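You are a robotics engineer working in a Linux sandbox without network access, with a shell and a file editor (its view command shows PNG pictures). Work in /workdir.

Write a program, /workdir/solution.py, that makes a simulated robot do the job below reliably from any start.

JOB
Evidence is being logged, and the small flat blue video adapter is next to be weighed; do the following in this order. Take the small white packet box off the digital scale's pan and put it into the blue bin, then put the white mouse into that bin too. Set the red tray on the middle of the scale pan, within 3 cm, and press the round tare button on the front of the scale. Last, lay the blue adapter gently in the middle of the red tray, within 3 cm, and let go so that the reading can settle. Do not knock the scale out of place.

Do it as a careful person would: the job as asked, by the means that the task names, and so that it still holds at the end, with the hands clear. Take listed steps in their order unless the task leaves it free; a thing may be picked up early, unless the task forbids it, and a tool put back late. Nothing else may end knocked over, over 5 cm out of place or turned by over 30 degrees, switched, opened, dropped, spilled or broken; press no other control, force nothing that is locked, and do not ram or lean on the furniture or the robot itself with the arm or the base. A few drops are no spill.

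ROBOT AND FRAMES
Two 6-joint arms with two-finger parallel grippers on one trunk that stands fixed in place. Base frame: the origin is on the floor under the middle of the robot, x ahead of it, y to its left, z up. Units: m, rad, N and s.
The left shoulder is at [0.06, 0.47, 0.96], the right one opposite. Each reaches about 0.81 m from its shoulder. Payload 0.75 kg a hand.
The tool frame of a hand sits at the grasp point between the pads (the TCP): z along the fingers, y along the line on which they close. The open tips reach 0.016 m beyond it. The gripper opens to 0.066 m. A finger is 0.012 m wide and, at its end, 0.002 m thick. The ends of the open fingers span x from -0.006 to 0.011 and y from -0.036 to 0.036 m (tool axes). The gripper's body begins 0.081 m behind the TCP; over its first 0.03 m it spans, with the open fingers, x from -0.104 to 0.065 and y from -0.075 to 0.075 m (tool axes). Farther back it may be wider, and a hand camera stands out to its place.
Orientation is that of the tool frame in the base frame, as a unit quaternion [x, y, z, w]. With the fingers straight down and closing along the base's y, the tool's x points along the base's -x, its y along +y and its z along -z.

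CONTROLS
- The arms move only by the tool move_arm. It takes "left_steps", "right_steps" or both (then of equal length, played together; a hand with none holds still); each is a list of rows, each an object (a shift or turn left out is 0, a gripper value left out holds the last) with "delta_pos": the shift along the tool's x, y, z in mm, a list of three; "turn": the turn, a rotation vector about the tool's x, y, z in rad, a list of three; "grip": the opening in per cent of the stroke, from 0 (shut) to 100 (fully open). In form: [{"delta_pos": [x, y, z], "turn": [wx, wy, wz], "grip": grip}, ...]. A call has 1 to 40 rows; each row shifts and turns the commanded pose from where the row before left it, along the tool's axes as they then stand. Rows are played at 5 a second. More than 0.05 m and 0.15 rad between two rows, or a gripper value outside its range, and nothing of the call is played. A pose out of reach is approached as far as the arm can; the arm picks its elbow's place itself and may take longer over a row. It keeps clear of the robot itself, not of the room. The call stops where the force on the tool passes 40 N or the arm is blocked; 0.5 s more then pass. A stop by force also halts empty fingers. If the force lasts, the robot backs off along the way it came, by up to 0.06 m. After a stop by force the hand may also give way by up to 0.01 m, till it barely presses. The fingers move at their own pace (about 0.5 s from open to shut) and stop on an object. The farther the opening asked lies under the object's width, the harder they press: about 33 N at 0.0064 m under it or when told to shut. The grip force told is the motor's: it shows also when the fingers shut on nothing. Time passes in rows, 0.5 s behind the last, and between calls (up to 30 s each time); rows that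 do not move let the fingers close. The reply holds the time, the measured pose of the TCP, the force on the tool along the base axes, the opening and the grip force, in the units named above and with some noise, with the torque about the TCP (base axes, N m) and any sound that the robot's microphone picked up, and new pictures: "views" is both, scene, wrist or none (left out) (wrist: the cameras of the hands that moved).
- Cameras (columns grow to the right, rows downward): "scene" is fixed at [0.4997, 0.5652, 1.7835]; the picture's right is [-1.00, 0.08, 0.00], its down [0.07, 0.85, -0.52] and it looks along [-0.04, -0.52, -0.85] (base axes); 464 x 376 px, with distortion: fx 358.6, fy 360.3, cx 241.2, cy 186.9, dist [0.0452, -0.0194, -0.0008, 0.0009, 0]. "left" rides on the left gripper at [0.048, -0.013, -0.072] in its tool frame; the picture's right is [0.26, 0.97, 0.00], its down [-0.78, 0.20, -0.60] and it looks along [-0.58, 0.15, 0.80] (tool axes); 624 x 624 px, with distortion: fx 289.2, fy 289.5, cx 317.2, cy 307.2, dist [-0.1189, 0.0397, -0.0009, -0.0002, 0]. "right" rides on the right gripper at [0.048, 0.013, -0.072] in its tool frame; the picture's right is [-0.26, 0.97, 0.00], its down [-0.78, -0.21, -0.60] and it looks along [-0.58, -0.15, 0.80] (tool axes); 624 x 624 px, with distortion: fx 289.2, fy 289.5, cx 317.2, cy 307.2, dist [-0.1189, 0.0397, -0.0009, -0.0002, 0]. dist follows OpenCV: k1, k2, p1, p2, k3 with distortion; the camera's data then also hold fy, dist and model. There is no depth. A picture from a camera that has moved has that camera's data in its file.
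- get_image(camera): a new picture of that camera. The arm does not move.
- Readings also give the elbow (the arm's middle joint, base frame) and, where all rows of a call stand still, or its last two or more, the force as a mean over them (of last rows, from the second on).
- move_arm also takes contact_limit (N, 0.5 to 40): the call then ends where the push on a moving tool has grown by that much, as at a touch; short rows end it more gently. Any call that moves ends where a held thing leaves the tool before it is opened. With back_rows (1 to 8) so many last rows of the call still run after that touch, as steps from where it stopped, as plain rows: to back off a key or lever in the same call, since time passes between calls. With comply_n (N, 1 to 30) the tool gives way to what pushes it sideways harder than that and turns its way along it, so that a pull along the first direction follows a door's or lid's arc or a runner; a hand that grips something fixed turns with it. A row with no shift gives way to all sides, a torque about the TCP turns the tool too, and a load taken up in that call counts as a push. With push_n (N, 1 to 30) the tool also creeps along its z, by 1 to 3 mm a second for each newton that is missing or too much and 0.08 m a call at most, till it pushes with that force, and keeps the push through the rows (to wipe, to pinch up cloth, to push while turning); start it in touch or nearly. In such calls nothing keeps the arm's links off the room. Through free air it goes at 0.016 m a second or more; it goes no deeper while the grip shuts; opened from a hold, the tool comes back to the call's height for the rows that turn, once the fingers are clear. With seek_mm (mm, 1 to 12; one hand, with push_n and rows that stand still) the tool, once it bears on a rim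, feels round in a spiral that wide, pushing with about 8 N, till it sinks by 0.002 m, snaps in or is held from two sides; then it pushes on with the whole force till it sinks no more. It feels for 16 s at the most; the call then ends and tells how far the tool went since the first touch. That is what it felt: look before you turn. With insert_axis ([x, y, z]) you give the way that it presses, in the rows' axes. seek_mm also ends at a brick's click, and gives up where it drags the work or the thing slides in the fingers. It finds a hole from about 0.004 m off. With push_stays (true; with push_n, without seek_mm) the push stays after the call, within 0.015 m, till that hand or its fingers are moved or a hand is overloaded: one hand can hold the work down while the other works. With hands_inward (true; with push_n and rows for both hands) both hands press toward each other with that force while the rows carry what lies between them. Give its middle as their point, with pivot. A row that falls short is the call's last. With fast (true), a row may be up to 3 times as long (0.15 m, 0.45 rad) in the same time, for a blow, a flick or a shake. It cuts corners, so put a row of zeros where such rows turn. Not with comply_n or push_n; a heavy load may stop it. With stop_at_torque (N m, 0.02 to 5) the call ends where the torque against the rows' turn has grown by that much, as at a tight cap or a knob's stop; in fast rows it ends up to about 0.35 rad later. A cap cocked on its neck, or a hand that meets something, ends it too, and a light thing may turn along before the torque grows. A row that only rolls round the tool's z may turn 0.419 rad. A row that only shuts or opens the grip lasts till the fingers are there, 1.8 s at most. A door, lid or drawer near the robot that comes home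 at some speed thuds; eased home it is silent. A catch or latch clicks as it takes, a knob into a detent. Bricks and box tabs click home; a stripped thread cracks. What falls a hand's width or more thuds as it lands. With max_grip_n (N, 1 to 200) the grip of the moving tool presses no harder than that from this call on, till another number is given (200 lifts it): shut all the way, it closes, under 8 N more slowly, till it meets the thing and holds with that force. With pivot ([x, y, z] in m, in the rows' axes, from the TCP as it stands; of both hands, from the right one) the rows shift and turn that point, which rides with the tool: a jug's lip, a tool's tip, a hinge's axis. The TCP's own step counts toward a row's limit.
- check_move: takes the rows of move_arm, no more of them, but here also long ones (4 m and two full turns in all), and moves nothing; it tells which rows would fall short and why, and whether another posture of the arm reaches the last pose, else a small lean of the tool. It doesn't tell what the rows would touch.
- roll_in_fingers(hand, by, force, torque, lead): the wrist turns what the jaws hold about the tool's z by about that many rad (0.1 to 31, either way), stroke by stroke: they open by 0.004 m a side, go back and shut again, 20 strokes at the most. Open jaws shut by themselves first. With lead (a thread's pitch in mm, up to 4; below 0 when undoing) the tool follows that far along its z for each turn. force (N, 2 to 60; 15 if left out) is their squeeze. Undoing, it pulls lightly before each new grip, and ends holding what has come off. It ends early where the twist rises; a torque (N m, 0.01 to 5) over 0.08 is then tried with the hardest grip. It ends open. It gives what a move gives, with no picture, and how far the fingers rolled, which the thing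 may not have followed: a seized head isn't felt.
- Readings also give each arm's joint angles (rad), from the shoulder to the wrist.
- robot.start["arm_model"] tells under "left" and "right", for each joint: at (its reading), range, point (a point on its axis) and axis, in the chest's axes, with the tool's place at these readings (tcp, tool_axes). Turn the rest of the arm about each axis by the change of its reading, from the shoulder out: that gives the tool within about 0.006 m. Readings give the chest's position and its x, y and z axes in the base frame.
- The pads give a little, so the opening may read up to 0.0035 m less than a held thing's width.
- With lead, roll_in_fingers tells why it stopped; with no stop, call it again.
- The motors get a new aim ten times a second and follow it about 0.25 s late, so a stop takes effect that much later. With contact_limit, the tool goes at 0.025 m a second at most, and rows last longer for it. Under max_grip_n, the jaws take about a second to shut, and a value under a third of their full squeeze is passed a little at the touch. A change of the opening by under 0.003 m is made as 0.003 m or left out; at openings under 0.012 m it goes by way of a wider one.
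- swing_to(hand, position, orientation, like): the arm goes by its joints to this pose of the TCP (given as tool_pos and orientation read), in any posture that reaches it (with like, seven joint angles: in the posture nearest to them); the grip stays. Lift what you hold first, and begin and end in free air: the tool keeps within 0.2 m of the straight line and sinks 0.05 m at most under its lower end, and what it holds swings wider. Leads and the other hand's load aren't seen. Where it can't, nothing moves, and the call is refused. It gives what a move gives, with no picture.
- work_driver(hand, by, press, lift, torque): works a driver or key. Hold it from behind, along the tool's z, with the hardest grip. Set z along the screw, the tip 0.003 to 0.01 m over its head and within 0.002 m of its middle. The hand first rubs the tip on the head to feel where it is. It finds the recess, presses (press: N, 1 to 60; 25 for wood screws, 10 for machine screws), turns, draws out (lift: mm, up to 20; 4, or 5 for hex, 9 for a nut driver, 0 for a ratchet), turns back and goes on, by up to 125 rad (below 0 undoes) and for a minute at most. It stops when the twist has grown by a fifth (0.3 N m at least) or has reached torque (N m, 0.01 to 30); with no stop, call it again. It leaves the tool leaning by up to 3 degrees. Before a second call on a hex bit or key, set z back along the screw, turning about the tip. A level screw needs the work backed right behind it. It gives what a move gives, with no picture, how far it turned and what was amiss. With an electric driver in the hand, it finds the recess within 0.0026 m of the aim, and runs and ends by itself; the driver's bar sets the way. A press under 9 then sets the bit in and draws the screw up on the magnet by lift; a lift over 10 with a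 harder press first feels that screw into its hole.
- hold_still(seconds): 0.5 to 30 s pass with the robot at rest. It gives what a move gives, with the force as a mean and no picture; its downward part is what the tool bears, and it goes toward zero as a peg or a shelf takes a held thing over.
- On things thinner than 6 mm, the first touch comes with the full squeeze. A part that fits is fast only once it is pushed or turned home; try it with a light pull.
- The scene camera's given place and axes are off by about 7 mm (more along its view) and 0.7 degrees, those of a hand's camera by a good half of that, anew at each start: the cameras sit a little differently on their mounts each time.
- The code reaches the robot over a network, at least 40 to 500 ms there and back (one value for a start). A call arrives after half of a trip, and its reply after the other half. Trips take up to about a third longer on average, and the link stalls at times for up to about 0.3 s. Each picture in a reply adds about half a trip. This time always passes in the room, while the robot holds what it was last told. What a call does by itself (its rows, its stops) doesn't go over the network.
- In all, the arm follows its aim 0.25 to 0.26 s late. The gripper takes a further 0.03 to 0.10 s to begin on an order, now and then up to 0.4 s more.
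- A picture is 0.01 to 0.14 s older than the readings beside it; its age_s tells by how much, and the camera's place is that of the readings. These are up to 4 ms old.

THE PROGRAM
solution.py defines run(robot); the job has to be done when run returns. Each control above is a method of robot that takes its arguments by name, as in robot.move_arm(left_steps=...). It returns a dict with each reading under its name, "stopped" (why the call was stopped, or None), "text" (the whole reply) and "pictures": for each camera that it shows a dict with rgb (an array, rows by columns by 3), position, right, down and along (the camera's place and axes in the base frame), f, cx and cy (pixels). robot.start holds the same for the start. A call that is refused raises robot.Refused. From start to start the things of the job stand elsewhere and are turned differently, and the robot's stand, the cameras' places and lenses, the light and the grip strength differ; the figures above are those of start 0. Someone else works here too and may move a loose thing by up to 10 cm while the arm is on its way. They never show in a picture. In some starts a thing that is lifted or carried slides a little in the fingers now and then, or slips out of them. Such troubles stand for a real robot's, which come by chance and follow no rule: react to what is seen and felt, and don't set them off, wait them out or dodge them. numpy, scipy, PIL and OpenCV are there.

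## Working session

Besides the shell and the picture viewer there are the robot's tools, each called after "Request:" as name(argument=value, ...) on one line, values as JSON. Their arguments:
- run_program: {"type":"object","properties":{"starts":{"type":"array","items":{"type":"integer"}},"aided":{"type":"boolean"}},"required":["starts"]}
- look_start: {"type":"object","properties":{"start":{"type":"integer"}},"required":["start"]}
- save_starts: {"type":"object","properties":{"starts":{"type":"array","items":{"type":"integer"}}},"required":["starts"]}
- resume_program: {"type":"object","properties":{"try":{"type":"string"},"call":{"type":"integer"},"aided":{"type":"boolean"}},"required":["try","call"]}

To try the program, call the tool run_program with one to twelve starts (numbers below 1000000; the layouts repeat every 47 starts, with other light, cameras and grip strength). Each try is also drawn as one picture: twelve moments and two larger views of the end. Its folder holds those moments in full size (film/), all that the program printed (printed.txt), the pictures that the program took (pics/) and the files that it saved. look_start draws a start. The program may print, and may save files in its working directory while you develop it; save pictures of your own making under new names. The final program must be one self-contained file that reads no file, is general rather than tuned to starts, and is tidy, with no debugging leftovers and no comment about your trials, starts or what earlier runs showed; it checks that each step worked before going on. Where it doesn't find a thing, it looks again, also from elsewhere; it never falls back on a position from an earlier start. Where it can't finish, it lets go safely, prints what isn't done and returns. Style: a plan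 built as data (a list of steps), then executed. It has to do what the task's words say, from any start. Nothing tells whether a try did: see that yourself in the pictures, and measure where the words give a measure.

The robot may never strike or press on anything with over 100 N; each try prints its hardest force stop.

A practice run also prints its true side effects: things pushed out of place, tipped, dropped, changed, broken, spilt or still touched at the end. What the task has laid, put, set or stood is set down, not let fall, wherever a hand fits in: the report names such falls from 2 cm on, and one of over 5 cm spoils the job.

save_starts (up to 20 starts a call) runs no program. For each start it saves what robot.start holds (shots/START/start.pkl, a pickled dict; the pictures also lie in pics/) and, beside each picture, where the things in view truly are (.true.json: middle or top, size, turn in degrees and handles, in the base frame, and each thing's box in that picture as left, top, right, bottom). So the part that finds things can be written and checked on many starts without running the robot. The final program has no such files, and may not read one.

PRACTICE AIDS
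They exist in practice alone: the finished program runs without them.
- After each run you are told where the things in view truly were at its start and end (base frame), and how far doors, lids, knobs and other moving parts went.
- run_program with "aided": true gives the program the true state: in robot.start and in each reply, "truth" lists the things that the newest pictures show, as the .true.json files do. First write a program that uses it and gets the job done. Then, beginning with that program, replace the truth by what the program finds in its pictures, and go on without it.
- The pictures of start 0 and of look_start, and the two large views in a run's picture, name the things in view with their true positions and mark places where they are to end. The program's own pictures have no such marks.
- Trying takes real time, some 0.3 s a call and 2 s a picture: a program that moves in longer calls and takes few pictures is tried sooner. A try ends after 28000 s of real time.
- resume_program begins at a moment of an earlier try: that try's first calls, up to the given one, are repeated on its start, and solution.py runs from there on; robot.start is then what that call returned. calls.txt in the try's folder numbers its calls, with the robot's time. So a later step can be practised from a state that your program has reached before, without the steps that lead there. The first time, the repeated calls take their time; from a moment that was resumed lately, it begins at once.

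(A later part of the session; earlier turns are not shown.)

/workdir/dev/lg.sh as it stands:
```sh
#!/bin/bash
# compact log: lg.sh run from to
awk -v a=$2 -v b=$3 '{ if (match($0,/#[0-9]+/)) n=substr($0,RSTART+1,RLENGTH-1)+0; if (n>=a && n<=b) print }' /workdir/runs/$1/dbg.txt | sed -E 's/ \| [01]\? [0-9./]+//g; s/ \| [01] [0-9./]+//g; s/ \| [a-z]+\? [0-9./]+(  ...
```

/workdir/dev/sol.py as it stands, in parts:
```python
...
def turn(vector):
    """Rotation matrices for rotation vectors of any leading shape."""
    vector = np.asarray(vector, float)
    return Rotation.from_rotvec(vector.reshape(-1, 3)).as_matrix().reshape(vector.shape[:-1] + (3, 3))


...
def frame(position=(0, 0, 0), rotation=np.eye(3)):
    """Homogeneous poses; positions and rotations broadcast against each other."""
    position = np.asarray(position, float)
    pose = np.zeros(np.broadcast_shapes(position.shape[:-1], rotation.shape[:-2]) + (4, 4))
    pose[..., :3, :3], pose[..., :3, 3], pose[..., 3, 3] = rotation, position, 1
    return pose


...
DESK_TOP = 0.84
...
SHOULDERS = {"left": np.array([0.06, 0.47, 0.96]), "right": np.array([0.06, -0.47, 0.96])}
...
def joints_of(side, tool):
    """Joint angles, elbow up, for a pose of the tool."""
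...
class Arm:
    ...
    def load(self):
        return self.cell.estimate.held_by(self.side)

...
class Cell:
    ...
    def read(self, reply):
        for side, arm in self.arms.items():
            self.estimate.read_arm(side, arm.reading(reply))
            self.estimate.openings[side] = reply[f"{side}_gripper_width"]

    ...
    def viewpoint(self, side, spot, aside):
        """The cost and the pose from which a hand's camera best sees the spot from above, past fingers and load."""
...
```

```bash
cd /workdir/dev; cat > y8.py <<'E'
exec(open('fake.py').read().split('for k in range(8)')[0])
for y,x in itertools.product((0.4,-0.2,0.1,-0.5),(0.42,0.62)):
    for s in SHOULDERS:
        cst,t=c.viewpoint(s,np.array([x,y,DESK_TOP]),0);print(x,y,s,'%.1f'%cst,t[:3,3].round(2),np.degrees(np.arccos(-t[2,2])).round())
E
OMP_NUM_THREADS=1 python3 y8.py; OMP_NUM_THREADS=1 python3 fake.py
```

```text
0.42 0.4 left 2.2 [0.36 0.38 1.06] 5.0
0.42 0.4 right 17.9 [0.32 0.19 1.01] 57.0
0.62 0.4 left 3.6 [0.54 0.35 1.08] 9.0
0.62 0.4 right 30.4 [0.38 0.15 1.05] 57.0
0.42 -0.2 left 8.1 [ 0.34 -0.09  1.04] 33.0
0.42 -0.2 right 1.5 [ 0.43 -0.24  1.07] 3.0
0.62 -0.2 left 15.9 [ 0.42 -0.09  1.03] 46.0
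0.62 -0.2 right 3.8 [ 0.52 -0.19  1.04] 14.0
0.42 0.1 left 1.2 [0.39 0.12 1.07] 1.0
0.42 0.1 right 5.8 [ 0.37 -0.01  1.04] 22.0
0.62 0.1 left 5.5 [0.52 0.15 1.06] 22.0
0.62 0.1 right 11.1 [ 0.52 -0.05  1.05] 37.0
0.42 -0.5 left 29.6 [ 0.27 -0.19  1.03] 56.0
0.42 -0.5 right 4.9 [ 0.33 -0.45  1.14] 10.0
0.62 -0.5 left 40.2 [ 0.43 -0.13  1.01] 57.0
0.62 -0.5 right 6.0 [ 0.55 -0.37  1.11] 14.0
look over the desk 17 0.16794157028198242
find the things 28 0.16077756881713867
put the box into the bin 471 13.719526529312134
put the mouse into the bin 690 4.063738822937012
put the tray on the scale 950 9.579414367675781
press the tare button 1074 0.21748042106628418
put the adapter into the tray 1334 4.571451902389526
take the hands away 1380 0.09774208068847656
```

Request:
run_program(starts=[45,6,9,10,11,12,14,15,16,17,26,30], aided=true)

```text
start 45: the program ran to its end; ended at 834 s after 191 calls; force stops 12, the hardest at 40 N; side effects: none; picture: runs/013_start45/film.png
truly, at the start (base frame, m): screen wipes box middle [0.56, 0.19, 1.0], turned 180.0 degrees; parts bin middle [0.639, -0.016, 0.885], turned -100.0 degrees; mouse middle [0.389, 0.013, 0.857], turned -10.0 degrees; reject tray middle [0.484, -0.255, 0.852], turned 180.0 degrees; parcel scale pan top [0.56, 0.26, 0.945], turned -90.0 degrees; parcel scale tare button middle [0.397, 0.2, 0.904], slid to -0.0 (shut 0.0, open 0.002); video adapter middle [0.466, 0.465, 0.848], turned -165.0 degrees; parcel scale middle [0.54, 0.26, 1.05], turned -90.0 degrees
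truly, at the end (base frame, m): screen wipes box middle [0.664, 0.011, 0.899], turned 149.0 degrees; parts bin middle [0.639, -0.016, 0.885], turned -100.0 degrees; mouse middle [0.599, -0.038, 0.861], turned 60.0 degrees; reject tray middle [0.562, 0.257, 0.957], turned -46.0 degrees; parcel scale pan top [0.56, 0.26, 0.945], turned -90.0 degrees; parcel scale tare button middle [0.397, 0.2, 0.904], slid to -0.0 (shut 0.0, open 0.002); video adapter middle [0.564, 0.256, 0.956], turned -46.0 degrees; mouse middle [0.57, -0.45, 0.857], turned -95.0 degrees; parcel scale middle [0.54, 0.26, 1.05], turned -90.0 degrees
truly, parts that move: parcel scale tare button slides from 0 (shut) to 2 (open) mm: -0 at the start, -0 to 2 on the way, -0 at the end; second near repair desk laptop lid turns from 0 (shut) to 130 (open) degrees: -0 at the start, -0 to -0 on the way, -0 at the end
put the box into the bin: the left arm was stopped
put the mouse into the bin: the mouse is not where it was

start 6: the program ran to its end; ended at 728 s after 158 calls; force stops 1, the hardest at 40 N; side effects: reject tray is still touched; picture: runs/013_start6/film.png
truly, at the start (base frame, m): screen wipes box middle [0.56, 0.09, 1.0], turned 180.0 degrees; parts bin middle [0.686, -0.144, 0.885], turned 3.0 degrees; mouse middle [0.38, -0.135, 0.857], turned -174.0 degrees; reject tray middle [0.488, -0.284, 0.852], turned 180.0 degrees; parcel scale pan top [0.56, 0.16, 0.945], turned -90.0 degrees; parcel scale tare button middle [0.396, 0.1, 0.904], slid to -0.0 (shut 0.0, open 0.002); video adapter middle [0.516, 0.427, 0.848], turned -80.0 degrees; parcel scale middle [0.54, 0.16, 1.05], turned -90.0 degrees
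truly, at the end (base frame, m): screen wipes box middle [0.73, -0.141, 0.899], turned 81.0 degrees; parts bin middle [0.687, -0.144, 0.885], turned 2.0 degrees; mouse middle [0.676, -0.208, 0.861], turned 77.0 degrees; reject tray middle [0.405, -0.253, 0.886], turned -143.0 degrees; parcel scale pan top [0.56, 0.16, 0.945], turned -90.0 degrees; parcel scale tare button middle [0.396, 0.1, 0.904], slid to -0.0 (shut 0.0, open 0.002); video adapter middle [0.516, 0.427, 0.848], turned -80.0 degrees; mouse middle [0.57, -0.55, 0.857], turned -95.0 degrees; note pad middle [0.5, 0.75, 0.87], turned -160.0 degrees
truly, parts that move: parcel scale tare button slides from 0 (shut) to 2 (open) mm: -0 at the start, -0 to -0 on the way, -0 at the end
put the box into the bin: the box slipped out of the fingers
put the mouse into the bin: the mouse is not where it was
put the tray on the scale: the tray slipped out of the fingers
put the tray on the scale: the tray slipped out of the fingers
put the tray on the scale: the right arm was stopped
put the tray on the scale: the right arm was stopped
put the tray on the scale: the right arm was stopped
put the tray on the scale: the right arm was stopped
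put the tray on the scale: the right arm was stopped
not done: put the tray on the scale; press the tare button; put the adapter into the tray; take the hands away

start 9: the program ran to its end; ended at 398 s after 132 calls; force stops 6, the hardest at 40 N; side effects: none; picture: runs/013_start9/film.png
truly, at the start (base frame, m): screen wipes box middle [0.51, 0.04, 1.0], turned 180.0 degrees; parts bin middle [0.631, -0.214, 0.885], turned -160.0 degrees; mouse middle [0.409, -0.154, 0.857], turned 54.0 degrees; reject tray middle [0.415, -0.37, 0.852], turned 180.0 degrees; parcel scale pan top [0.51, 0.11, 0.945], turned -90.0 degrees; parcel scale tare button middle [0.346, 0.05, 0.904], slid to -0.0 (shut 0.0, open 0.002); video adapter middle [0.432, 0.36, 0.848], turned -9.0 degrees; note pad middle [0.45, 0.7, 0.87], turned -160.0 degrees; second near repair desk laptop lid middle [0.57, 0.67, 0.864], turned to -0.0 degrees (shut 0.0, open 130.0); laptop middle [0.57, 0.67, 0.849], turned -176.0 degrees; parcel scale middle [0.49, 0.11, 1.05], turned -90.0 degrees; laptop power adapter middle [0.63, 0.66, 0.887], turned -172.0 degrees
truly, at the end (base frame, m): screen wipes box middle [0.673, -0.247, 0.899], turned -104.0 degrees; parts bin middle [0.631, -0.214, 0.885], turned -160.0 degrees; mouse middle [0.602, -0.181, 0.861], turned 97.0 degrees; reject tray middle [0.514, 0.109, 0.957], turned 113.0 degrees; parcel scale pan top [0.51, 0.11, 0.945], turned -90.0 degrees; parcel scale tare button middle [0.346, 0.05, 0.904], slid to -0.0 (shut 0.0, open 0.002); video adapter middle [0.515, 0.11, 0.956], turned 113.0 degrees; mouse middle [0.52, -0.6, 0.857], turned -95.0 degrees
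truly, parts that move: parcel scale tare button slides from 0 (shut) to 2 (open) mm: -0 at the start, -0 to 2 on the way, -0 at the end; second near repair desk laptop lid turns from 0 (shut) to 130 (open) degrees: -0 at the start, -0 to -0 on the way, -0 at the end
put the box into the bin: the right arm was stopped
put the mouse into the bin: the mouse is not where it was

start 10: the program ran to its end; ended at 710 s after 216 calls; force stops 0; side effects: none; picture: runs/013_start10/film.png
truly, at the start (base frame, m): screen wipes box middle [0.51, 0.04, 1.0], turned 180.0 degrees; parts bin middle [0.644, -0.196, 0.885], turned -7.0 degrees; mouse middle [0.383, -0.174, 0.857], turned 177.0 degrees; reject tray middle [0.405, -0.335, 0.852], turned 180.0 degrees; parcel scale pan top [0.51, 0.11, 0.945], turned -90.0 degrees; parcel scale tare button middle [0.346, 0.05, 0.904], slid to -0.0 (shut 0.0, open 0.002); video adapter middle [0.554, 0.388, 0.848], turned -40.0 degrees; parcel scale middle [0.49, 0.11, 1.05], turned -90.0 degrees
truly, at the end (base frame, m): screen wipes box middle [0.68, -0.152, 0.899], turned -116.0 degrees; parts bin middle [0.644, -0.196, 0.885], turned -8.0 degrees; mouse middle [0.643, -0.246, 0.861], turned 136.0 degrees; reject tray middle [0.512, 0.112, 0.957], turned 116.0 degrees; parcel scale pan top [0.51, 0.11, 0.945], turned -90.0 degrees; parcel scale tare button middle [0.346, 0.05, 0.904], slid to -0.0 (shut 0.0, open 0.002); video adapter middle [0.514, 0.11, 0.956], turned 116.0 degrees; note pad middle [0.45, 0.7, 0.87], turned -160.0 degrees; mouse middle [0.52, -0.6, 0.857], turned -95.0 degrees; second near repair desk laptop lid middle [0.57, 0.67, 0.864], turned to -0.0 degrees (shut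 0.0, open 130.0); laptop middle [0.57, 0.67, 0.849], turned -176.0 degrees; laptop power adapter middle [0.63, 0.66, 0.887], turned -172.0 degrees
truly, parts that move: parcel scale tare button slides from 0 (shut) to 2 (open) mm: -0 at the start, -0 to 2 on the way, -0 at the end; second near repair desk laptop lid turns from 0 (shut) to 130 (open) degrees: -0 at the start, -0 to -0 on the way, -0 at the end
put the mouse into the bin: the bin is not where it was
put the mouse into the bin: the bin is not where it was
put the mouse into the bin: the bin is not where it was
put the mouse into the bin: the bin is not where it was
put the mouse into the bin: the bin is not where it was
put the tray on the scale: the tray is not where it was

start 11: the program ran to its end; ended at 470 s after 154 calls; force stops 1, the hardest at 40 N; side effects: none; picture: runs/013_start11/film.png
truly, at the start (base frame, m): screen wipes box middle [0.51, 0.09, 1.0], turned 180.0 degrees; parts bin middle [0.604, -0.119, 0.885], turned -80.0 degrees; mouse middle [0.361, -0.076, 0.857], turned -169.0 degrees; reject tray middle [0.42, -0.298, 0.852], turned 180.0 degrees; parcel scale pan top [0.51, 0.16, 0.945], turned -90.0 degrees; parcel scale tare button middle [0.346, 0.1, 0.904], slid to -0.0 (shut 0.0, open 0.002); video adapter middle [0.502, 0.395, 0.848], turned -63.0 degrees; note pad middle [0.45, 0.75, 0.87], turned -160.0 degrees; parcel scale middle [0.49, 0.16, 1.05], turned -90.0 degrees; second near repair desk laptop lid middle [0.57, 0.72, 0.864], turned to -0.0 degrees (shut 0.0, open 130.0); laptop middle [0.57, 0.72, 0.849], turned -176.0 degrees
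truly, at the end (base frame, m): screen wipes box middle [0.66, -0.104, 0.899], turned 14.0 degrees; parts bin middle [0.604, -0.119, 0.885], turned -80.0 degrees; mouse middle [0.561, -0.131, 0.861], turned 139.0 degrees; reject tray middle [0.508, 0.153, 0.957], turned -113.0 degrees; parcel scale pan top [0.51, 0.16, 0.945], turned -90.0 degrees; parcel scale tare button middle [0.346, 0.1, 0.904], slid to -0.0 (shut 0.0, open 0.002); video adapter middle [0.508, 0.154, 0.956], turned 67.0 degrees; mouse middle [0.52, -0.55, 0.857], turned -95.0 degrees; parcel scale middle [0.49, 0.16, 1.05], turned -90.0 degrees
truly, parts that move: parcel scale tare button slides from 0 (shut) to 2 (open) mm: -0 at the start, -0 to 2 on the way, -0 at the end; second near repair desk laptop lid turns from 0 (shut) to 130 (open) degrees: -0 at the start, -0 to -0 on the way, -0 at the end
put the tray on the scale: the right arm was stopped

start 12: the program ran to its end; ended at 446 s after 129 calls; force stops 0; side effects: none; picture: runs/013_start12/film.png
truly, at the start (base frame, m): screen wipes box middle [0.51, 0.04, 1.0], turned 180.0 degrees; parts bin middle [0.578, -0.179, 0.885], turned 82.0 degrees; mouse middle [0.383, -0.173, 0.857], turned 106.0 degrees; reject tray middle [0.433, -0.381, 0.852], turned 180.0 degrees; parcel scale pan top [0.51, 0.11, 0.945], turned -90.0 degrees; parcel scale tare button middle [0.346, 0.05, 0.904], slid to -0.0 (shut 0.0, open 0.002); video adapter middle [0.457, 0.435, 0.848], turned -100.0 degrees; note pad middle [0.45, 0.7, 0.87], turned -160.0 degrees; parcel scale middle [0.49, 0.11, 1.05], turned -90.0 degrees; second near repair desk laptop lid middle [0.57, 0.67, 0.864], turned to -0.0 degrees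 (shut 0.0, open 130.0); laptop middle [0.57, 0.67, 0.849], turned -176.0 degrees; laptop power adapter middle [0.63, 0.66, 0.887], turned -172.0 degrees
truly, at the end (base frame, m): screen wipes box middle [0.644, -0.185, 0.899], turned -100.0 degrees; parts bin middle [0.578, -0.179, 0.885], turned 82.0 degrees; mouse middle [0.542, -0.177, 0.861], turned -124.0 degrees; reject tray middle [0.509, 0.111, 0.957], turned 169.0 degrees; parcel scale pan top [0.51, 0.11, 0.945], turned -90.0 degrees; parcel scale tare button middle [0.346, 0.05, 0.904], slid to -0.0 (shut 0.0, open 0.002); video adapter middle [0.508, 0.108, 0.956], turned -11.0 degrees; note pad middle [0.45, 0.7, 0.87], turned -160.0 degrees; mouse middle [0.52, -0.6, 0.857], turned -95.0 degrees; second near repair desk laptop lid middle [0.57, 0.67, 0.864], turned to -0.0 degrees (shut 0.0, open 130.0); laptop middle [0.57, 0.67, 0.849], turned -176.0 degrees; laptop power adapter middle [0.63, 0.66, 0.887], turned -172.0 degrees
truly, parts that move: parcel scale tare button slides from 0 (shut) to 2 (open) mm: -0 at the start, -0 to 2 on the way, -0 at the end; second near repair desk laptop lid turns from 0 (shut) to 130 (open) degrees: -0 at the start, -0 to -0 on the way, -0 at the end

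start 14: the program ran to its end; ended at 357 s after 132 calls; force stops 1, the hardest at 40 N; side effects: none; picture: runs/013_start14/film.png
truly, at the start (base frame, m): screen wipes box middle [0.51, 0.04, 1.0], turned 180.0 degrees; parts bin middle [0.623, -0.227, 0.885], turned -78.0 degrees; mouse middle [0.35, -0.118, 0.857], turned -109.0 degrees; reject tray middle [0.397, -0.344, 0.852], turned 180.0 degrees; parcel scale pan top [0.51, 0.11, 0.945], turned -90.0 degrees; parcel scale tare button middle [0.346, 0.05, 0.904], slid to -0.0 (shut 0.0, open 0.002); video adapter middle [0.483, 0.41, 0.848], turned -86.0 degrees; note pad middle [0.45, 0.7, 0.87], turned -160.0 degrees; parcel scale middle [0.49, 0.11, 1.05], turned -90.0 degrees; second near repair desk laptop lid middle [0.57, 0.67, 0.864], turned to -0.0 degrees (shut 0.0, open 130.0); laptop middle [0.57, 0.67, 0.849], turned -176.0 degrees
truly, at the end (base frame, m): screen wipes box middle [0.669, -0.223, 0.899], turned -179.0 degrees; parts bin middle [0.623, -0.227, 0.885], turned -78.0 degrees; mouse middle [0.585, -0.257, 0.861], turned -112.0 degrees; reject tray middle [0.508, 0.109, 0.957], turned -114.0 degrees; parcel scale pan top [0.51, 0.11, 0.945], turned -90.0 degrees; parcel scale tare button middle [0.346, 0.05, 0.904], slid to -0.0 (shut 0.0, open 0.002); video adapter middle [0.507, 0.106, 0.956], turned -114.0 degrees; note pad middle [0.45, 0.7, 0.87], turned -160.0 degrees; mouse middle [0.52, -0.6, 0.857], turned -95.0 degrees; second near repair desk laptop lid middle [0.57, 0.67, 0.864], turned to -0.0 degrees (shut 0.0, open 130.0); laptop middle [0.57, 0.67, 0.849], turned -176.0 degrees
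truly, parts that move: parcel scale tare button slides from 0 (shut) to 2 (open) mm: -0 at the start, -0 to 2 on the way, -0 at the end; second near repair desk laptop lid turns from 0 (shut) to 130 (open) degrees: -0 at the start, -0 to -0 on the way, -0 at the end
put the mouse into the bin: the mouse is not where it was
put the tray on the scale: the right arm was stopped

start 15: the program ran to its end; ended at 438 s after 130 calls; force stops 0; side effects: none; picture: runs/013_start15/film.png
truly, at the start (base frame, m): screen wipes box middle [0.51, 0.04, 1.0], turned 180.0 degrees; parts bin middle [0.58, -0.17, 0.885], turned 180.0 degrees; mouse middle [0.431, -0.147, 0.857], turned 155.0 degrees; reject tray middle [0.431, -0.327, 0.852], turned 180.0 degrees; parcel scale pan top [0.51, 0.11, 0.945], turned -90.0 degrees; parcel scale tare button middle [0.346, 0.05, 0.904], slid to -0.0 (shut 0.0, open 0.002); video adapter middle [0.477, 0.446, 0.848], turned -110.0 degrees; parcel scale middle [0.49, 0.11, 1.05], turned -90.0 degrees
truly, at the end (base frame, m): screen wipes box middle [0.612, -0.124, 0.899], turned -91.0 degrees; parts bin middle [0.58, -0.17, 0.885], turned 180.0 degrees; mouse middle [0.573, -0.207, 0.861], turned -156.0 degrees; reject tray middle [0.512, 0.11, 0.957], turned -114.0 degrees; parcel scale pan top [0.51, 0.11, 0.945], turned -90.0 degrees; parcel scale tare button middle [0.346, 0.05, 0.904], slid to -0.0 (shut 0.0, open 0.002); video adapter middle [0.51, 0.11, 0.956], turned -114.0 degrees; mouse middle [0.52, -0.6, 0.857], turned -95.0 degrees; second near repair desk laptop lid middle [0.57, 0.67, 0.864], turned to -0.0 degrees (shut 0.0, open 130.0)
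truly, parts that move: parcel scale tare button slides from 0 (shut) to 2 (open) mm: -0 at the start, -0 to 2 on the way, -0 at the end; second near repair desk laptop lid turns from 0 (shut) to 130 (open) degrees: -0 at the start, -0 to -0 on the way, -0 at the end
put the mouse into the bin: the mouse is not where it was

start 16: the program ran to its end; ended at 357 s after 117 calls; force stops 0; side effects: none; picture: runs/013_start16/film.png
truly, at the start (base frame, m): screen wipes box middle [0.51, 0.04, 1.0], turned 180.0 degrees; parts bin middle [0.522, -0.196, 0.885], turned -9.0 degrees; mouse middle [0.352, -0.265, 0.857], turned -19.0 degrees; reject tray middle [0.425, -0.381, 0.852], turned 180.0 degrees; parcel scale pan top [0.51, 0.11, 0.945], turned -90.0 degrees; parcel scale tare button middle [0.346, 0.05, 0.904], slid to -0.0 (shut 0.0, open 0.002); video adapter middle [0.429, 0.399, 0.848], turned 176.0 degrees; parcel scale middle [0.49, 0.11, 1.05], turned -90.0 degrees
truly, at the end (base frame, m): screen wipes box middle [0.518, -0.143, 0.899], turned -100.0 degrees; parts bin middle [0.522, -0.196, 0.885], turned -9.0 degrees; mouse middle [0.522, -0.235, 0.861], turned -40.0 degrees; reject tray middle [0.509, 0.112, 0.957], turned 114.0 degrees; parcel scale pan top [0.51, 0.11, 0.945], turned -90.0 degrees; parcel scale tare button middle [0.346, 0.05, 0.904], slid to -0.0 (shut 0.0, open 0.002); video adapter middle [0.51, 0.111, 0.956], turned -66.0 degrees; note pad middle [0.45, 0.7, 0.87], turned -160.0 degrees; mouse middle [0.52, -0.6, 0.857], turned -95.0 degrees; second near repair desk laptop lid middle [0.57, 0.67, 0.864], turned to -0.0 degrees (shut 0.0, open 130.0); laptop middle [0.57, 0.67, 0.849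], turned -176.0 degrees; laptop power adapter middle [0.63, 0.66, 0.887], turned -172.0 degrees
truly, parts that move: parcel scale tare button slides from 0 (shut) to 2 (open) mm: -0 at the start, -0 to 2 on the way, -0 at the end; second near repair desk laptop lid turns from 0 (shut) to 130 (open) degrees: -0 at the start, -0 to -0 on the way, -0 at the end

start 17: the program ran to its end; ended at 474 s after 150 calls; force stops 0; side effects: none; picture: runs/013_start17/film.png
truly, at the start (base frame, m): screen wipes box middle [0.51, 0.04, 1.0], turned 180.0 degrees; parts bin middle [0.595, -0.196, 0.885], turned -151.0 degrees; mouse middle [0.366, -0.158, 0.857], turned -142.0 degrees; reject tray middle [0.429, -0.385, 0.852], turned 180.0 degrees; parcel scale pan top [0.51, 0.11, 0.945], turned -90.0 degrees; parcel scale tare button middle [0.346, 0.05, 0.904], slid to -0.0 (shut 0.0, open 0.002); video adapter middle [0.483, 0.333, 0.848], turned 133.0 degrees; note pad middle [0.45, 0.7, 0.87], turned -160.0 degrees; second near repair desk laptop lid middle [0.57, 0.67, 0.864], turned to -0.0 degrees (shut 0.0, open 130.0); laptop middle [0.57, 0.67, 0.849], turned -176.0 degrees; parcel scale middle [0.49, 0.11, 1.05], turned -90.0 degrees; laptop power adapter middle [0.63, 0.66, 0.887], turned -172.0 degrees
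truly, at the end (base frame, m): screen wipes box middle [0.632, -0.225, 0.899], turned 139.0 degrees; parts bin middle [0.589, -0.198, 0.885], turned -149.0 degrees; mouse middle [0.573, -0.157, 0.861], turned -104.0 degrees; reject tray middle [0.51, 0.107, 0.957], turned 172.0 degrees; parcel scale pan top [0.51, 0.11, 0.945], turned -90.0 degrees; parcel scale tare button middle [0.346, 0.05, 0.904], slid to -0.0 (shut 0.0, open 0.002); video adapter middle [0.512, 0.108, 0.956], turned 173.0 degrees; mouse middle [0.52, -0.6, 0.857], turned -95.0 degrees; second near repair desk laptop lid middle [0.57, 0.67, 0.864], turned to -0.0 degrees (shut 0.0, open 130.0); laptop middle [0.57, 0.67, 0.849], turned -176.0 degrees
truly, parts that move: parcel scale tare button slides from 0 (shut) to 2 (open) mm: -0 at the start, -0 to 2 on the way, -0 at the end; second near repair desk laptop lid turns from 0 (shut) to 130 (open) degrees: -0 at the start, -0 to -0 on the way, -0 at the end
put the mouse into the bin: the bin is not where it was
put the mouse into the bin: the bin is not where it was
put the tray on the scale: the tray is not where it was

start 26: the program ran to its end; ended at 597 s after 172 calls; force stops 0; side effects: none; picture: runs/013_start26/film.png
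truly, at the start (base frame, m): screen wipes box middle [0.56, 0.09, 1.0], turned 180.0 degrees; parts bin middle [0.651, -0.111, 0.885], turned 87.0 degrees; mouse middle [0.464, -0.131, 0.857], turned -83.0 degrees; reject tray middle [0.482, -0.358, 0.852], turned 180.0 degrees; parcel scale pan top [0.56, 0.16, 0.945], turned -90.0 degrees; parcel scale tare button middle [0.396, 0.1, 0.904], slid to -0.0 (shut 0.0, open 0.002); video adapter middle [0.518, 0.394, 0.848], turned 43.0 degrees; parcel scale middle [0.54, 0.16, 1.05], turned -90.0 degrees
truly, at the end (base frame, m): screen wipes box middle [0.702, -0.083, 0.899], turned 20.0 degrees; parts bin middle [0.651, -0.111, 0.885], turned 87.0 degrees; mouse middle [0.615, -0.116, 0.861], turned -88.0 degrees; reject tray middle [0.563, 0.158, 0.957], turned -27.0 degrees; parcel scale pan top [0.56, 0.16, 0.945], turned -90.0 degrees; parcel scale tare button middle [0.396, 0.1, 0.904], slid to -0.0 (shut 0.0, open 0.002); video adapter middle [0.559, 0.157, 0.956], turned 32.0 degrees; mouse middle [0.57, -0.55, 0.857], turned -95.0 degrees
truly, parts that move: parcel scale tare button slides from 0 (shut) to 2 (open) mm: -0 at the start, -0 to 2 on the way, -0 at the end; second near repair desk laptop lid turns from 0 (shut) to 130 (open) degrees: -0 at the start, -0 to -0 on the way, -0 at the end

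start 30: the program ran to its end; ended at 138 s after 33 calls; force stops 0; side effects: none; picture: runs/013_start30/film.png
truly, at the start (base frame, m): screen wipes box middle [0.51, 0.14, 1.0], turned 180.0 degrees; parts bin middle [0.614, -0.107, 0.885], turned -179.0 degrees; mouse middle [0.449, -0.032, 0.857], turned -162.0 degrees; reject tray middle [0.433, -0.247, 0.852], turned -180.0 degrees; parcel scale pan top [0.51, 0.21, 0.945], turned -90.0 degrees; parcel scale tare button middle [0.346, 0.15, 0.904], slid to -0.0 (shut 0.0, open 0.002); video adapter middle [0.463, 0.531, 0.848], turned -70.0 degrees; parcel scale middle [0.49, 0.21, 1.05], turned -90.0 degrees; mouse middle [0.52, -0.5, 0.857], turned -95.0 degrees
truly, at the end (base frame, m): screen wipes box middle [0.595, -0.053, 0.899], turned 160.0 degrees; parts bin middle [0.614, -0.107, 0.885], turned -179.0 degrees; mouse middle [0.449, -0.032, 0.857], turned -162.0 degrees; reject tray middle [0.433, -0.247, 0.852], turned -180.0 degrees; parcel scale pan top [0.51, 0.21, 0.945], turned -90.0 degrees; parcel scale tare button middle [0.346, 0.15, 0.904], slid to -0.0 (shut 0.0, open 0.002); video adapter middle [0.463, 0.531, 0.848], turned -70.0 degrees; mouse middle [0.52, -0.5, 0.857], turned -95.0 degrees; parcel scale middle [0.49, 0.21, 1.05], turned -90.0 degrees; note pad middle [0.45, 0.8, 0.87], turned -160.0 degrees
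truly, parts that move: parcel scale tare button slides from 0 (shut) to 2 (open) mm: -0 at the start, -0 to -0 on the way, -0 at the end
put the mouse into the bin: no hand gets the mouse there
put the mouse into the bin: no hand gets the mouse there
put the mouse into the bin: no hand gets the mouse there
put the mouse into the bin: no hand gets the mouse there
put the mouse into the bin: no hand gets the mouse there
put the mouse into the bin: no hand gets the mouse there
put the mouse into the bin: no hand gets the mouse there
not done: put the mouse into the bin; put the tray on the scale; press the tare button; put the adapter into the tray
```

```bash
cd /workdir; grep -n SETBACK runs/013_start6/dbg.txt | head -3; bash dev/lg.sh 013_start6 8 32 190; echo ....; bash dev/lg.sh 013_start6 68 135 190
```

```text
53:SETBACK the box slipped out of the fingers
63:SETBACK the mouse is not where it was
104:SETBACK the tray slipped out of the fingers
 #8 t57 r n13 to [ 0.31 -0.38 1.12] err [1.5 0.5 1.7] 0.6 F[9.4,5.2,6.1] w66.0
 #10 t68 l n17 to [0.518 0.092 1.084] err [ 1.7 3.1 -2.4] 0.5 F[8.0,-7.9,7.5] w66.0
#11 look left ['box'] 1.1s | sca 0.98/0.6 (2 1 -0 y0) | box 1.00/1.0 (3 1 0 y0) | bin 1.00/0.3 (5 1 -0 y1) | 0! 0.33/1.0
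 #12 t72 l n2 to [0.52 0.091 1.084] err [ 1.1 0.2 -0.3] 0.2 F[3.2,-3.1,7.7] w66.0
 #13 t74 l n3 to [0.534 0.091 1.058] err [-1.2 -0.6 -1.1] 0.4 F[2.7,-3.5,7.0] w66.0
#14 look left ['box'] 0.9s | sca 0.97/0.4 (2 1 -0 y0) | box 0.99/1.0 (3 1 -0 y-0) | bin 1.00/0.3 (4 1 0 y1)
 #15 t76 l n1 to [0.537 0.091 1.052] err [2.3 2.1 1.3] 0.2 F[7.7,-8.1,6.8] w66.0
 #16 t79 l n8 to [0.551 0.091 1.027] err [-1.7 -1.4 -0.9] 0.3 F[0.4,-1.2,6.5] w66.0
 #17 grip 0 -> 49.3 force 12.4
 #18 t82 l n5 to [0.533 0.09 1.057] err [ 0.2 -0.5 -4.5] 0.4 F[2.2,-0.5,-9.7] w49.3
#19 look left [] 0.5s | sca 0.96/0.3 (2 1 -0 y0) | box 0.98/0.9 (3 2 -1 y1 t3/2) | bin 1.00/0.3 (4 1 0 y1)
plan l:box>scale r:box>bin r:mouse>bin cost 18.1 tilt 90 target [0.49 0.054 0.945] lean 0 45.2s
 #21 t124 l n22 to [0.47 0.082 1.139] err [ 0.4 1.5 -1. ] 1.1 F[-16.3,11.3,-10.0] w49.3
#22 look left ['scale'] 0.6s | box 0.99/0.9 (4 -1 -0 y2 t1/1) | bin 0.99/0.4 (4 1 0 y1) | mou 1.00/0.2 (4 2 1 y2)
#23 look scene ['scale'] 0.8s | sca 0.98/0.9 (3 2 0 y0) | box 0.99/0.8 (2 1 1 y1 t1/1) | bin 0.91/0.8 (4 1 -0 y0) | tra 1.00/0.9 (5 -0 0 y0) | mou 0.91/1.0 (2 2 1 y1) | ada 0.99/0.7 (4 1 -0 
 #24 t127 l n1 to [0.472 0.081 1.139] err [-0.1 -0.6 1.2] 0.3 F[-4.1,2.0,1.8] w49.3
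 #25 t129 l n5 to [0.492 0.069 1.089] err [0.2 0.2 0.7] 0.8 F[3.4,-2.5,5.9] w49.3
 #26 t133 l n4 to [0.492 0.069 1.049] err [ 1.5 0.6 -7. ] 0.4 F[14.1,-8.9,6.3] w49.3
 #27 t134 l n1 to [0.492 0.069 1.049] err [-0.5 -0. 1.2] 0.4 F[-0.1,-0.4,-11.0] w49.3
#28 look left ['scale'] 0.6s | box 1.00/0.9 (3 1 -0 y-0 t0/0) | bin 0.98/0.3 (4 1 0 y0) | mou 0.96/0.5 (2 1 1 y1)
 #29 t136 l n1 to [0.492 0.069 1.04 ] err [-0.4 -0.7 2.1] 0.6 F[9.3,-5.8,5.0] w49.3
 #30 t140 l n11 to [0.492 0.069 1.022] err [ 0.1 -0.8 6.3] 0.4 F[19.2,-12.9,6.8] w49.3 touch
 #31 grip 62 -> 62.2 force 0.1
 #32 t146 l n11 to [0.473 0.079 1.139] err [ 0.2 0.1 -0.1] 0.7 F[-22.9,14.3,-15.6] w62.2
....
 #69 t341 r n62 to [ 0.65 -0.211 1.005] err [-0.6 -1.7 3.1] 0.7 F[3.0,1.7,-4.9] w60.2
#70 look right ['bin'] 0.8s | bin 0.97/0.5 (3 0 -0 y-0) | tra 0.98/0.5 (3 -1 0 y0) | mou 0.69/1.0 (1 -2 5 y2 t30/24) | box 0.94/0.5 (3 1 -0 y1 t0/180)
#71 look scene ['bin'] 0.7s | sca 0.98/0.9 (3 2 -0 y0) | bin 0.85/0.5 (3 1 -0 y-0) | tra 1.00/0.9 (4 -0 0 y0) | mou 0.86/0.3 (2 -1 4 y2 t28/24) | ada 0.98/0.7 (3 0 -0 y-2) | box 1.00/0.9 (3 
 #72 t345 r n1 to [ 0.651 -0.208 1.007] err [-1.6 0.3 -3.6] 0.7 F[5.1,2.2,6.4] w59.8
 #73 t349 r n5 to [ 0.666 -0.2 0.957] err [ -1.1 -1.8 -11.9] 1.6 F[-18.6,-10.4,-1.0] w59.8
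 #74 t351 r n1 to [ 0.666 -0.2 0.957] err [ 0.7 -0.2 0.4] 0.1 F[5.3,3.0,3.6] w59.8
 #75 STOP ['stopped in row 8 (right hand): the force on the tool passed its limit at 40 N 
 #76 t357 r n4 to [ 0.666 -0.199 0.917] err [-0.3 -1.2 15.8] 1.7 F[7.1,3.9,5.1] w59.8
 #77 t359 r n1 to [ 0.666 -0.199 0.917] err [-2.8 0.5 3.5] 0.4 F[4.0,2.0,4.7] w59.8
#78 look right ['bin'] 0.6s | tra 0.89/0.2 (4 -0 0 y0) | mou 0.81/1.0 (2 -2 4 y3 t28/27) | box 0.97/0.4 (3 0 -0 y1 t0/180)
 #79 t361 r n2 to [ 0.667 -0.201 0.911] err [-1. -0. 0.9] 0.3 F[-7.0,-3.6,2.0] w59.8
 #80 t364 r n10 to [ 0.667 -0.201 0.893] err [ 2. -1.5 -2. ] 0.6 F[5.2,3.0,5.2] w59.8 touch
 #81 grip 66 -> 66.0 force 0.1
 #82 t368 r n11 to [ 0.659 -0.208 1.001] err [-0.8 0.5 0.3] 0.4 F[-3.1,-2.4,-8.7] w66.0
#83 look right ['mouse'] 1.4s | bin 0.97/0.8 (3 1 -0 y0) | tra 0.83/0.5 (3 -0 1 y0) | mou 0.87/1.0 (3 2 1 y5) | box 0.99/1.0 (3 1 0 y1 t0/180)
plan r:tray>scale cost 21.7 tilt 54 target [0.554 0.156 0.957] lean 6 8.6s
plan r:tray>scale l:tray>scale cost 4.3 tilt 44 target [0.506 0.097 0.946] lean 1 8.6s
 #86 t406 r n39 to [ 0.444 -0.246 0.927] err [ 3.5 2.8 -3. ] 1.9 F[2.5,2.3,7.1] w31.6
#87 look right ['tray'] 1.2s | bin 1.00/0.5 (3 1 0 y0) | tra 0.95/0.7 (1 -1 0 y1)
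 #88 t408 r n1 to [ 0.442 -0.247 0.927] err [ 5.2 -1. -0.8] 0.9 F[9.9,11.3,-3.4] w31.6
 #89 t409 r n1 to [ 0.442 -0.247 0.927] err [ 0.2 0.9 -1.2] 0.5 F[10.9,10.2,-3.9] w31.6
 #90 t410 r n3 to [ 0.45 -0.247 0.898] err [0. 0. 0.5] 0.4 F[0.4,1.5,4.5] w31.6
#91 look right ['tray'] 1.6s | bin 1.00/0.5 (3 1 0 y1) | tra 0.84/0.6 (0 -1 0 y1)
 #92 t413 r n1 to [ 0.451 -0.247 0.891] err [ 0.5 -0.7 -0.9] 0.5 F[-3.9,-0.8,3.2] w31.6
 #93 t415 r n7 to [ 0.459 -0.247 0.864] err [ 0.7 -1.3 0.2] 0.4 F[-4.5,-1.2,4.8] w31.6
 #94 grip 0 -> 2.0 force 33.0
 #95 STOP ['stopped in row 5 (right hand): the held thing left the tool; the commanded pose is now the measured one']
SETBACK the tray slipped out of the fingers
 #96 t425 r n22 to [ 0.444 -0.309 1.148] err [-1.2 -1.6 5.6] 0.9 F[-19.1,-8.5,-16.4] w66.0
#97 look right ['tray'] 1.8s | sca 0.97/0.8 (3 3 -0 y0) | bin 0.75/0.7 (3 1 -0 y-0) | mou 0.77/0.3 (4 1 1 y5) | tra 1.00/1.0 (2 1 0 y0)
plan r:tray>scale cost 22.3 tilt 49 target [0.558 0.156 0.957] lean 8 10.7s
plan r:tray>scale l:tray>scale cost 6.0 tilt 44 target [0.524 0.104 0.947] lean 2 9.1s
 #98 t452 r n20 to [ 0.411 -0.244 0.911] err [ 1.8 2.7 -0.5] 0.5 F[2.9,-0.2,3.8] w31.6
#99 look right ['tray'] 1.1s | bin 1.00/0.4 (4 1 0 y0) | tra 0.94/0.8 (2 0 0 y1)
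 #100 t455 r n1 to [ 0.41 -0.245 0.911] err [0.9 0.4 0. ] 0.3 F[9.3,10.4,-4.6] w31.6
 #101 t456 r n3 to [ 0.431 -0.245 0.89 ] err [-0. 0.2 -0.3] 0.2 F[-10.6,-8.0,3.2] w31.6
#102 look right ['tray'] 1.7s | bin 1.00/0.3 (3 1 0 y0) | tra 0.89/0.7 (2 0 0 y1)
 #103 t459 r n1 to [ 0.436 -0.244 0.884] err [-0.7 0.9 0.4] 0.1 F[-10.1,-6.9,3.4] w31.6
 #104 t461 r n8 to [ 0.455 -0.244 0.864] err [-0.5 -0.2 0.9] 0.2 F[-9.7,-5.1,4.6] w31.6
 #105 grip 0 -> 2.0 force 33.3
 #106 t465 r n5 to [ 0.431 -0.244 0.891] err [ 0.3 -0.8 -1.7] 0.4 F[11.9,8.9,-7.6] w2.0
#107 look right [] 0.6s | bin 1.00/0.3 (3 1 0 y0) | tra 0.92/0.3 (4 -1 0 y1 t2/1)
plan r:tray>scale l:tray>scale cost 2.2 tilt 90 target [0.518 0.102 0.948] lean 2 10.9s
 #108 STOP ['stopped in row 5 (right hand): the held thing left the tool; the commanded pose is now the measured one']
SETBACK the tray slipped out of the fingers
 #109 t484 r n17 to [ 0.442 -0.268 1.072] err [-0.9 -1. 6.5] 1.1 F[-16.0,-8.6,-10.7] w66.0
#110 look right ['tray'] 1.8s | sca 1.00/0.6 (2 3 -0 y0) | bin 0.73/0.7 (4 2 -0 y0) | tra 1.00/1.0 (2 2 1 y0)
plan r:tray>scale cost 22.2 tilt 53 target [0.555 0.154 0.957] lean 7 9.0s
plan r:tray>scale l:tray>scale cost 7.2 tilt 30 target [0.501 0.093 0.948] lean 3 8.6s
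 #111 t509 r n22 to [ 0.388 -0.227 0.926] err [0.9 1.5 1.4] 0.2 F[9.9,11.0,0.2] w32.3
#112 look right ['tray'] 0.9s | tra 0.98/0.6 (0 -0 1 y0)
 #113 t511 r n1 to [ 0.387 -0.229 0.926] err [ 0.2 -0.9 -0.7] 0.3 F[10.0,10.8,-0.7] w32.3
 #114 t512 r n3 to [ 0.398 -0.228 0.898] err [-0.3 -0.8 -2.4] 0.5 F[-4.5,-2.4,3.7] w32.3
#115 look right ['tray'] 0.6s | tra 1.00/0.5 (0 -0 1 y0)
 #116 t514 r n1 to [ 0.4 -0.228 0.892] err [0.8 0.1 0.5] 0.5 F[-0.7,0.2,6.2] w32.3
 #117 t516 r n8 to [ 0.411 -0.227 0.866] err [-0.5 -0.1 1.9] 0.3 F[-8.2,-6.9,3.9] w32.3
 #118 grip 0 -> 2.0 force 23.3
 #119 t520 r n5 to [ 0.398 -0.227 0.9 ] err [-0.3 -0.7 -0.8] 0.6 F[9.3,8.3,-6.3] w2.0
#120 look right [] 0.4s | tra 1.00/0.3 (1 0 -1 y-0 t2/2)
plan r:tray>scale l:tray>scale cost 3.7 tilt 90 target [0.5 0.094 0.948] lean 2 10.0s
 #124 t552 r n68 to [0.441 0.007 1.081] err [-160.8 -38.7 -85.6] 90.7 F[4.7,5.2,6.2] w2.0
 #125 t560 r n1 to [0.441 0.007 1.081] err [-159.1 -26.3 -87.7] 88.5 F[7.0,7.7,6.7] w2.0
 #126 t564 r n4 to [0.361 0.007 1.081] err [ -81. -114.3 -72.9] 89.8 F[15.8,16.8,3.1] w2.0
SETBACK the right arm was stopped
plan r:tray>scale l:tray>scale cost 3.8 tilt 90 target [0.501 0.094 0.949] lean 3 10.7s
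 #128 t587 r n21 to [0.441 0.007 1.081] err [-165.8 -39.4 -84.7] 89.3 F[16.8,20.7,4.6] w2.0
 #129 t595 r n1 to [0.441 0.007 1.081] err [-163.4 -25.6 -72.6] 87.2 F[4.7,5.2,5.8] w2.0
 #130 t599 r n4 to [ 0.409 -0.016 1.066] err [-103.9 -47.9 -74.5] 89.9 F[6.8,7.8,6.9] w2.0
SETBACK the right arm was stopped
plan r:tray>scale l:tray>scale cost 3.8 tilt 90 target [0.5 0.094 0.948] lean 2 7.8s
 #133 t626 r n25 to [0.441 0.007 1.081] err [-159. -29. -93.7] 88.3 F[16.3,21.4,4.9] w2.0
 #134 t627 r n1 to [0.441 0.007 1.081] err [-152.2 -22.4 -39.7] 86.8 F[-17.9,-22.1,-9.9] w2.0
 #135 t629 r n1 to [0.441 0.007 1.081] err [-144.7 -13. -78.3] 84.7 F[5.9,6.3,-4.7] w2.0
```

View /workdir/runs/013_start6/film.png

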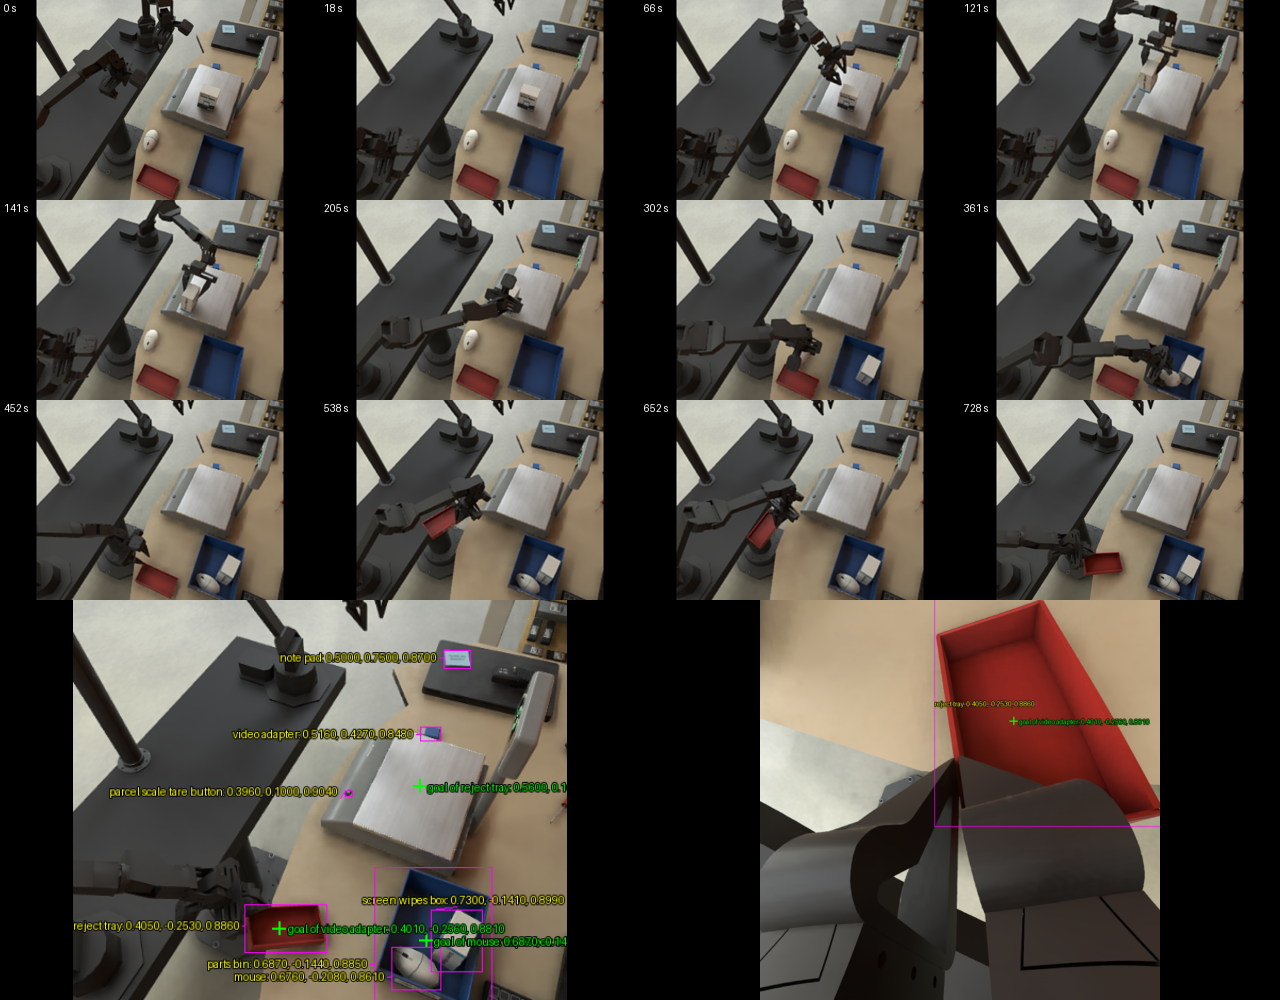

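```bash
cd /workdir/dev; cat > y9.py <<'E'
import pickle,sys,numpy as np
from sol import *
np.set_printoptions(precision=2,suppress=True,linewidth=200)
C=pickle.load(open('../runs/'+sys.argv[1]+'/calls.pkl','rb'));s=sys.argv[2]
def rd(rep): return frame(rep[s+'_tool_pos'],Rotation.from_quat(rep[s+'_orientation']).as_matrix())
for i in range(int(sys.argv[3]),int(sys.argv[4])+1):
    k,kw,rep=C[i]
    if k!='move_arm' or s+'_steps' not in kw: continue
    j=i-1
    while C[j][0]=='get_image': j-=1
    p=rd(C[j][2]);P=[]
    for r in kw[s+'_steps']:
        p=p@frame(np.array(r.get('delta_pos',[0,0,0]))/1000,turn(r.get('turn',[0,0,0])));P.append(p)
    J=joints_of(s,np.array(P))
    print(i,len(P),'real',np.array(rep[s+'_joint angles']),'model',joints_of(s,rd(rep)))
    for q in J[::max(1,len(J)//int(sys.argv[5]))]: print('     ',q)
    print('    ',[l for l in rep['text'].split('\n') if not l.startswith(('t:','left','right','chest','truth','stops so far'))])
E
python3 y9.py 013_start6 right 119 125 8; python3 -c "
import pickle;C=pickle.load(open('../runs/013_start6/calls.pkl','rb'));print([ (j['range']) for j in C[0][2]['arm_model']['right']['joints']] if 'joints' in C[0][2]['arm_model']['right'] else C[0][2]['arm_model']['right'])"
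```

```text
119 6 real [ 0.77  0.1   0.    2.11 -0.6   0.57 -2.04] model [ 0.77  0.3   1.92 -0.6   0.57 -2.04]
      [ 0.76  0.36  1.91 -0.67  0.51 -1.98]
      [ 0.76  0.33  1.92 -0.65  0.53 -2.  ]
      [ 0.77  0.31  1.92 -0.63  0.55 -2.02]
      [ 0.77  0.29  1.92 -0.61  0.57 -2.04]
      [ 0.78  0.28  1.92 -0.6   0.58 -2.05]
      [ 0.78  0.28  1.92 -0.6   0.58 -2.05]
     []
121 40 real [ 0.94  0.73  0.    0.78 -0.08  2.18 -0.18] model [ 0.94  0.93  0.59 -0.08  2.18 -0.18]
      [ 0.77  0.3   1.91 -0.61  0.57 -2.03]
      [ 1.    0.21  2.05 -0.71  0.7  -1.67]
      [ 1.07  0.34  1.81 -0.64  1.03 -1.35]
      [ 1.08  0.49  1.53 -0.53  1.34 -1.09]
      [ 1.05  0.64  1.23 -0.41  1.64 -0.84]
      [ 0.99  0.8   0.92 -0.28  1.91 -0.57]
      [ 0.93  0.89  0.61 -0.1   2.17 -0.22]
      [ 0.92  0.91  0.55 -0.06  2.21 -0.14]
     []
122 40 real [ 0.93  0.76  0.    0.77 -0.05  2.19 -0.11] model [ 0.93  0.95  0.57 -0.05  2.19 -0.11]
      [ 0.94  0.99  0.59 -0.08  2.16 -0.17]
      [ 0.93  1.02  0.53 -0.04  2.19 -0.09]
      [0.9  1.02 0.46 0.05 2.23 0.08]
      [0.85 0.98 0.43 0.28 2.2  0.52]
      [0.81 0.97 0.41 0.46 2.09 0.94]
      [0.8  0.98 0.44 0.5  2.02 1.09]
      [0.79 0.88 0.49 0.53 1.96 1.22]
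      [0.79 0.86 0.53 0.54 1.9  1.28]
     []
123 40 real [0.93 0.64 0.   0.89 0.42 1.9  0.99] model [0.93 0.83 0.69 0.42 1.9  0.99]
      [ 0.94  0.96  0.66 -0.07  2.1  -0.06]
      [ 0.94  0.94  0.68 -0.02  2.1   0.02]
      [0.91 0.9  0.69 0.09 2.11 0.18]
      [0.86 0.77 0.87 0.29 1.98 0.57]
      [0.89 0.71 0.98 0.39 1.79 0.89]
      [0.92 0.8  0.83 0.4  1.82 0.95]
      [0.92 0.84 0.72 0.43 1.9  0.97]
      [0.91 0.86 0.62 0.45 1.97 0.99]
     []
124 12 real [0.95 0.69 0.   0.83 0.42 1.89 1.02] model [0.95 0.88 0.64 0.42 1.89 1.02]
      [0.92 0.85 0.61 0.45 1.96 1.01]
      [0.92 0.85 0.61 0.45 1.96 1.01]
      [0.93 0.85 0.67 0.43 1.91 1.  ]
      [0.95 0.85 0.72 0.41 1.85 1.  ]
      [0.95 0.85 0.72 0.41 1.85 1.  ]
      [0.93 0.86 0.64 0.43 1.91 1.01]
      [0.92 0.88 0.55 0.46 1.98 1.02]
      [0.92 0.88 0.55 0.46 1.98 1.02]
      [0.94 0.88 0.62 0.43 1.92 1.01]
      [0.95 0.88 0.67 0.41 1.87 1.01]
      [0.95 0.88 0.67 0.41 1.87 1.01]
      [0.95 0.88 0.67 0.41 1.87 1.01]
     []
125 38 real [0.95 0.71 0.   0.79 0.44 1.87 1.06] model [0.95 0.91 0.6  0.44 1.87 1.06]
      [0.95 0.88 0.65 0.37 1.92 0.89]
      [0.96 0.82 0.81 0.13 1.93 0.36]
      [ 0.97  0.69  1.09 -0.08  1.76 -0.14]
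      [ 0.98  0.68  1.2  -0.16  1.65 -0.23]
      [0.96 0.7  1.04 0.02 1.76 0.04]
      [0.96 0.74 0.95 0.11 1.79 0.26]
      [0.97 0.77 0.94 0.14 1.76 0.37]
      [0.94 0.82 0.73 0.33 1.88 0.7 ]
      [0.94 0.89 0.59 0.42 1.91 0.95]
      [0.95 0.91 0.58 0.44 1.88 1.06]
     []
{'at': [1.0451, 0.2508, 0.0, 0.97721, -0.00035, 1.92562, 1.04423], 'range': [[-3.05433, 3.05433], [-1.81514, 1.22173], [0.0, 0.0], [0.03491, 3.10669], [-3.05433, 3.05433], [-1.8326, 2.19911], [-3.05433, 3.05433]], 'point': [[0.06, -0.47, -0.0481], [0.06, -0.47, 0.0], [0.06, -0.47, 0.0], [0.1263, -0.3557, 0.2758], [0.2208, -0.1928, 0.3431], [0.2681, -0.1113, 0.3767], [0.2675, -0.1124, 0.2719]], 'axis': [[0.0, 0.0, 1.0], [-0.865, 0.5018, 0.0], [0.0, 0.0, 0.0], [-0.865, 0.5018, 0.0], [0.4726, 0.8147, 0.3361], [-0.8649, 0.5019, -0.0004], [-0.0057, -0.0105, -0.9999]], 'slides': [False, False, False, False, False, False, False], 'tcp': [0.267, -0.1134, 0.1769], 'tool_axes': [[-1.0, 0.0, 0.0049], [0.0, 0.9999, -0.0105], [-0.0049, -0.0105, -0.9999]]}
```

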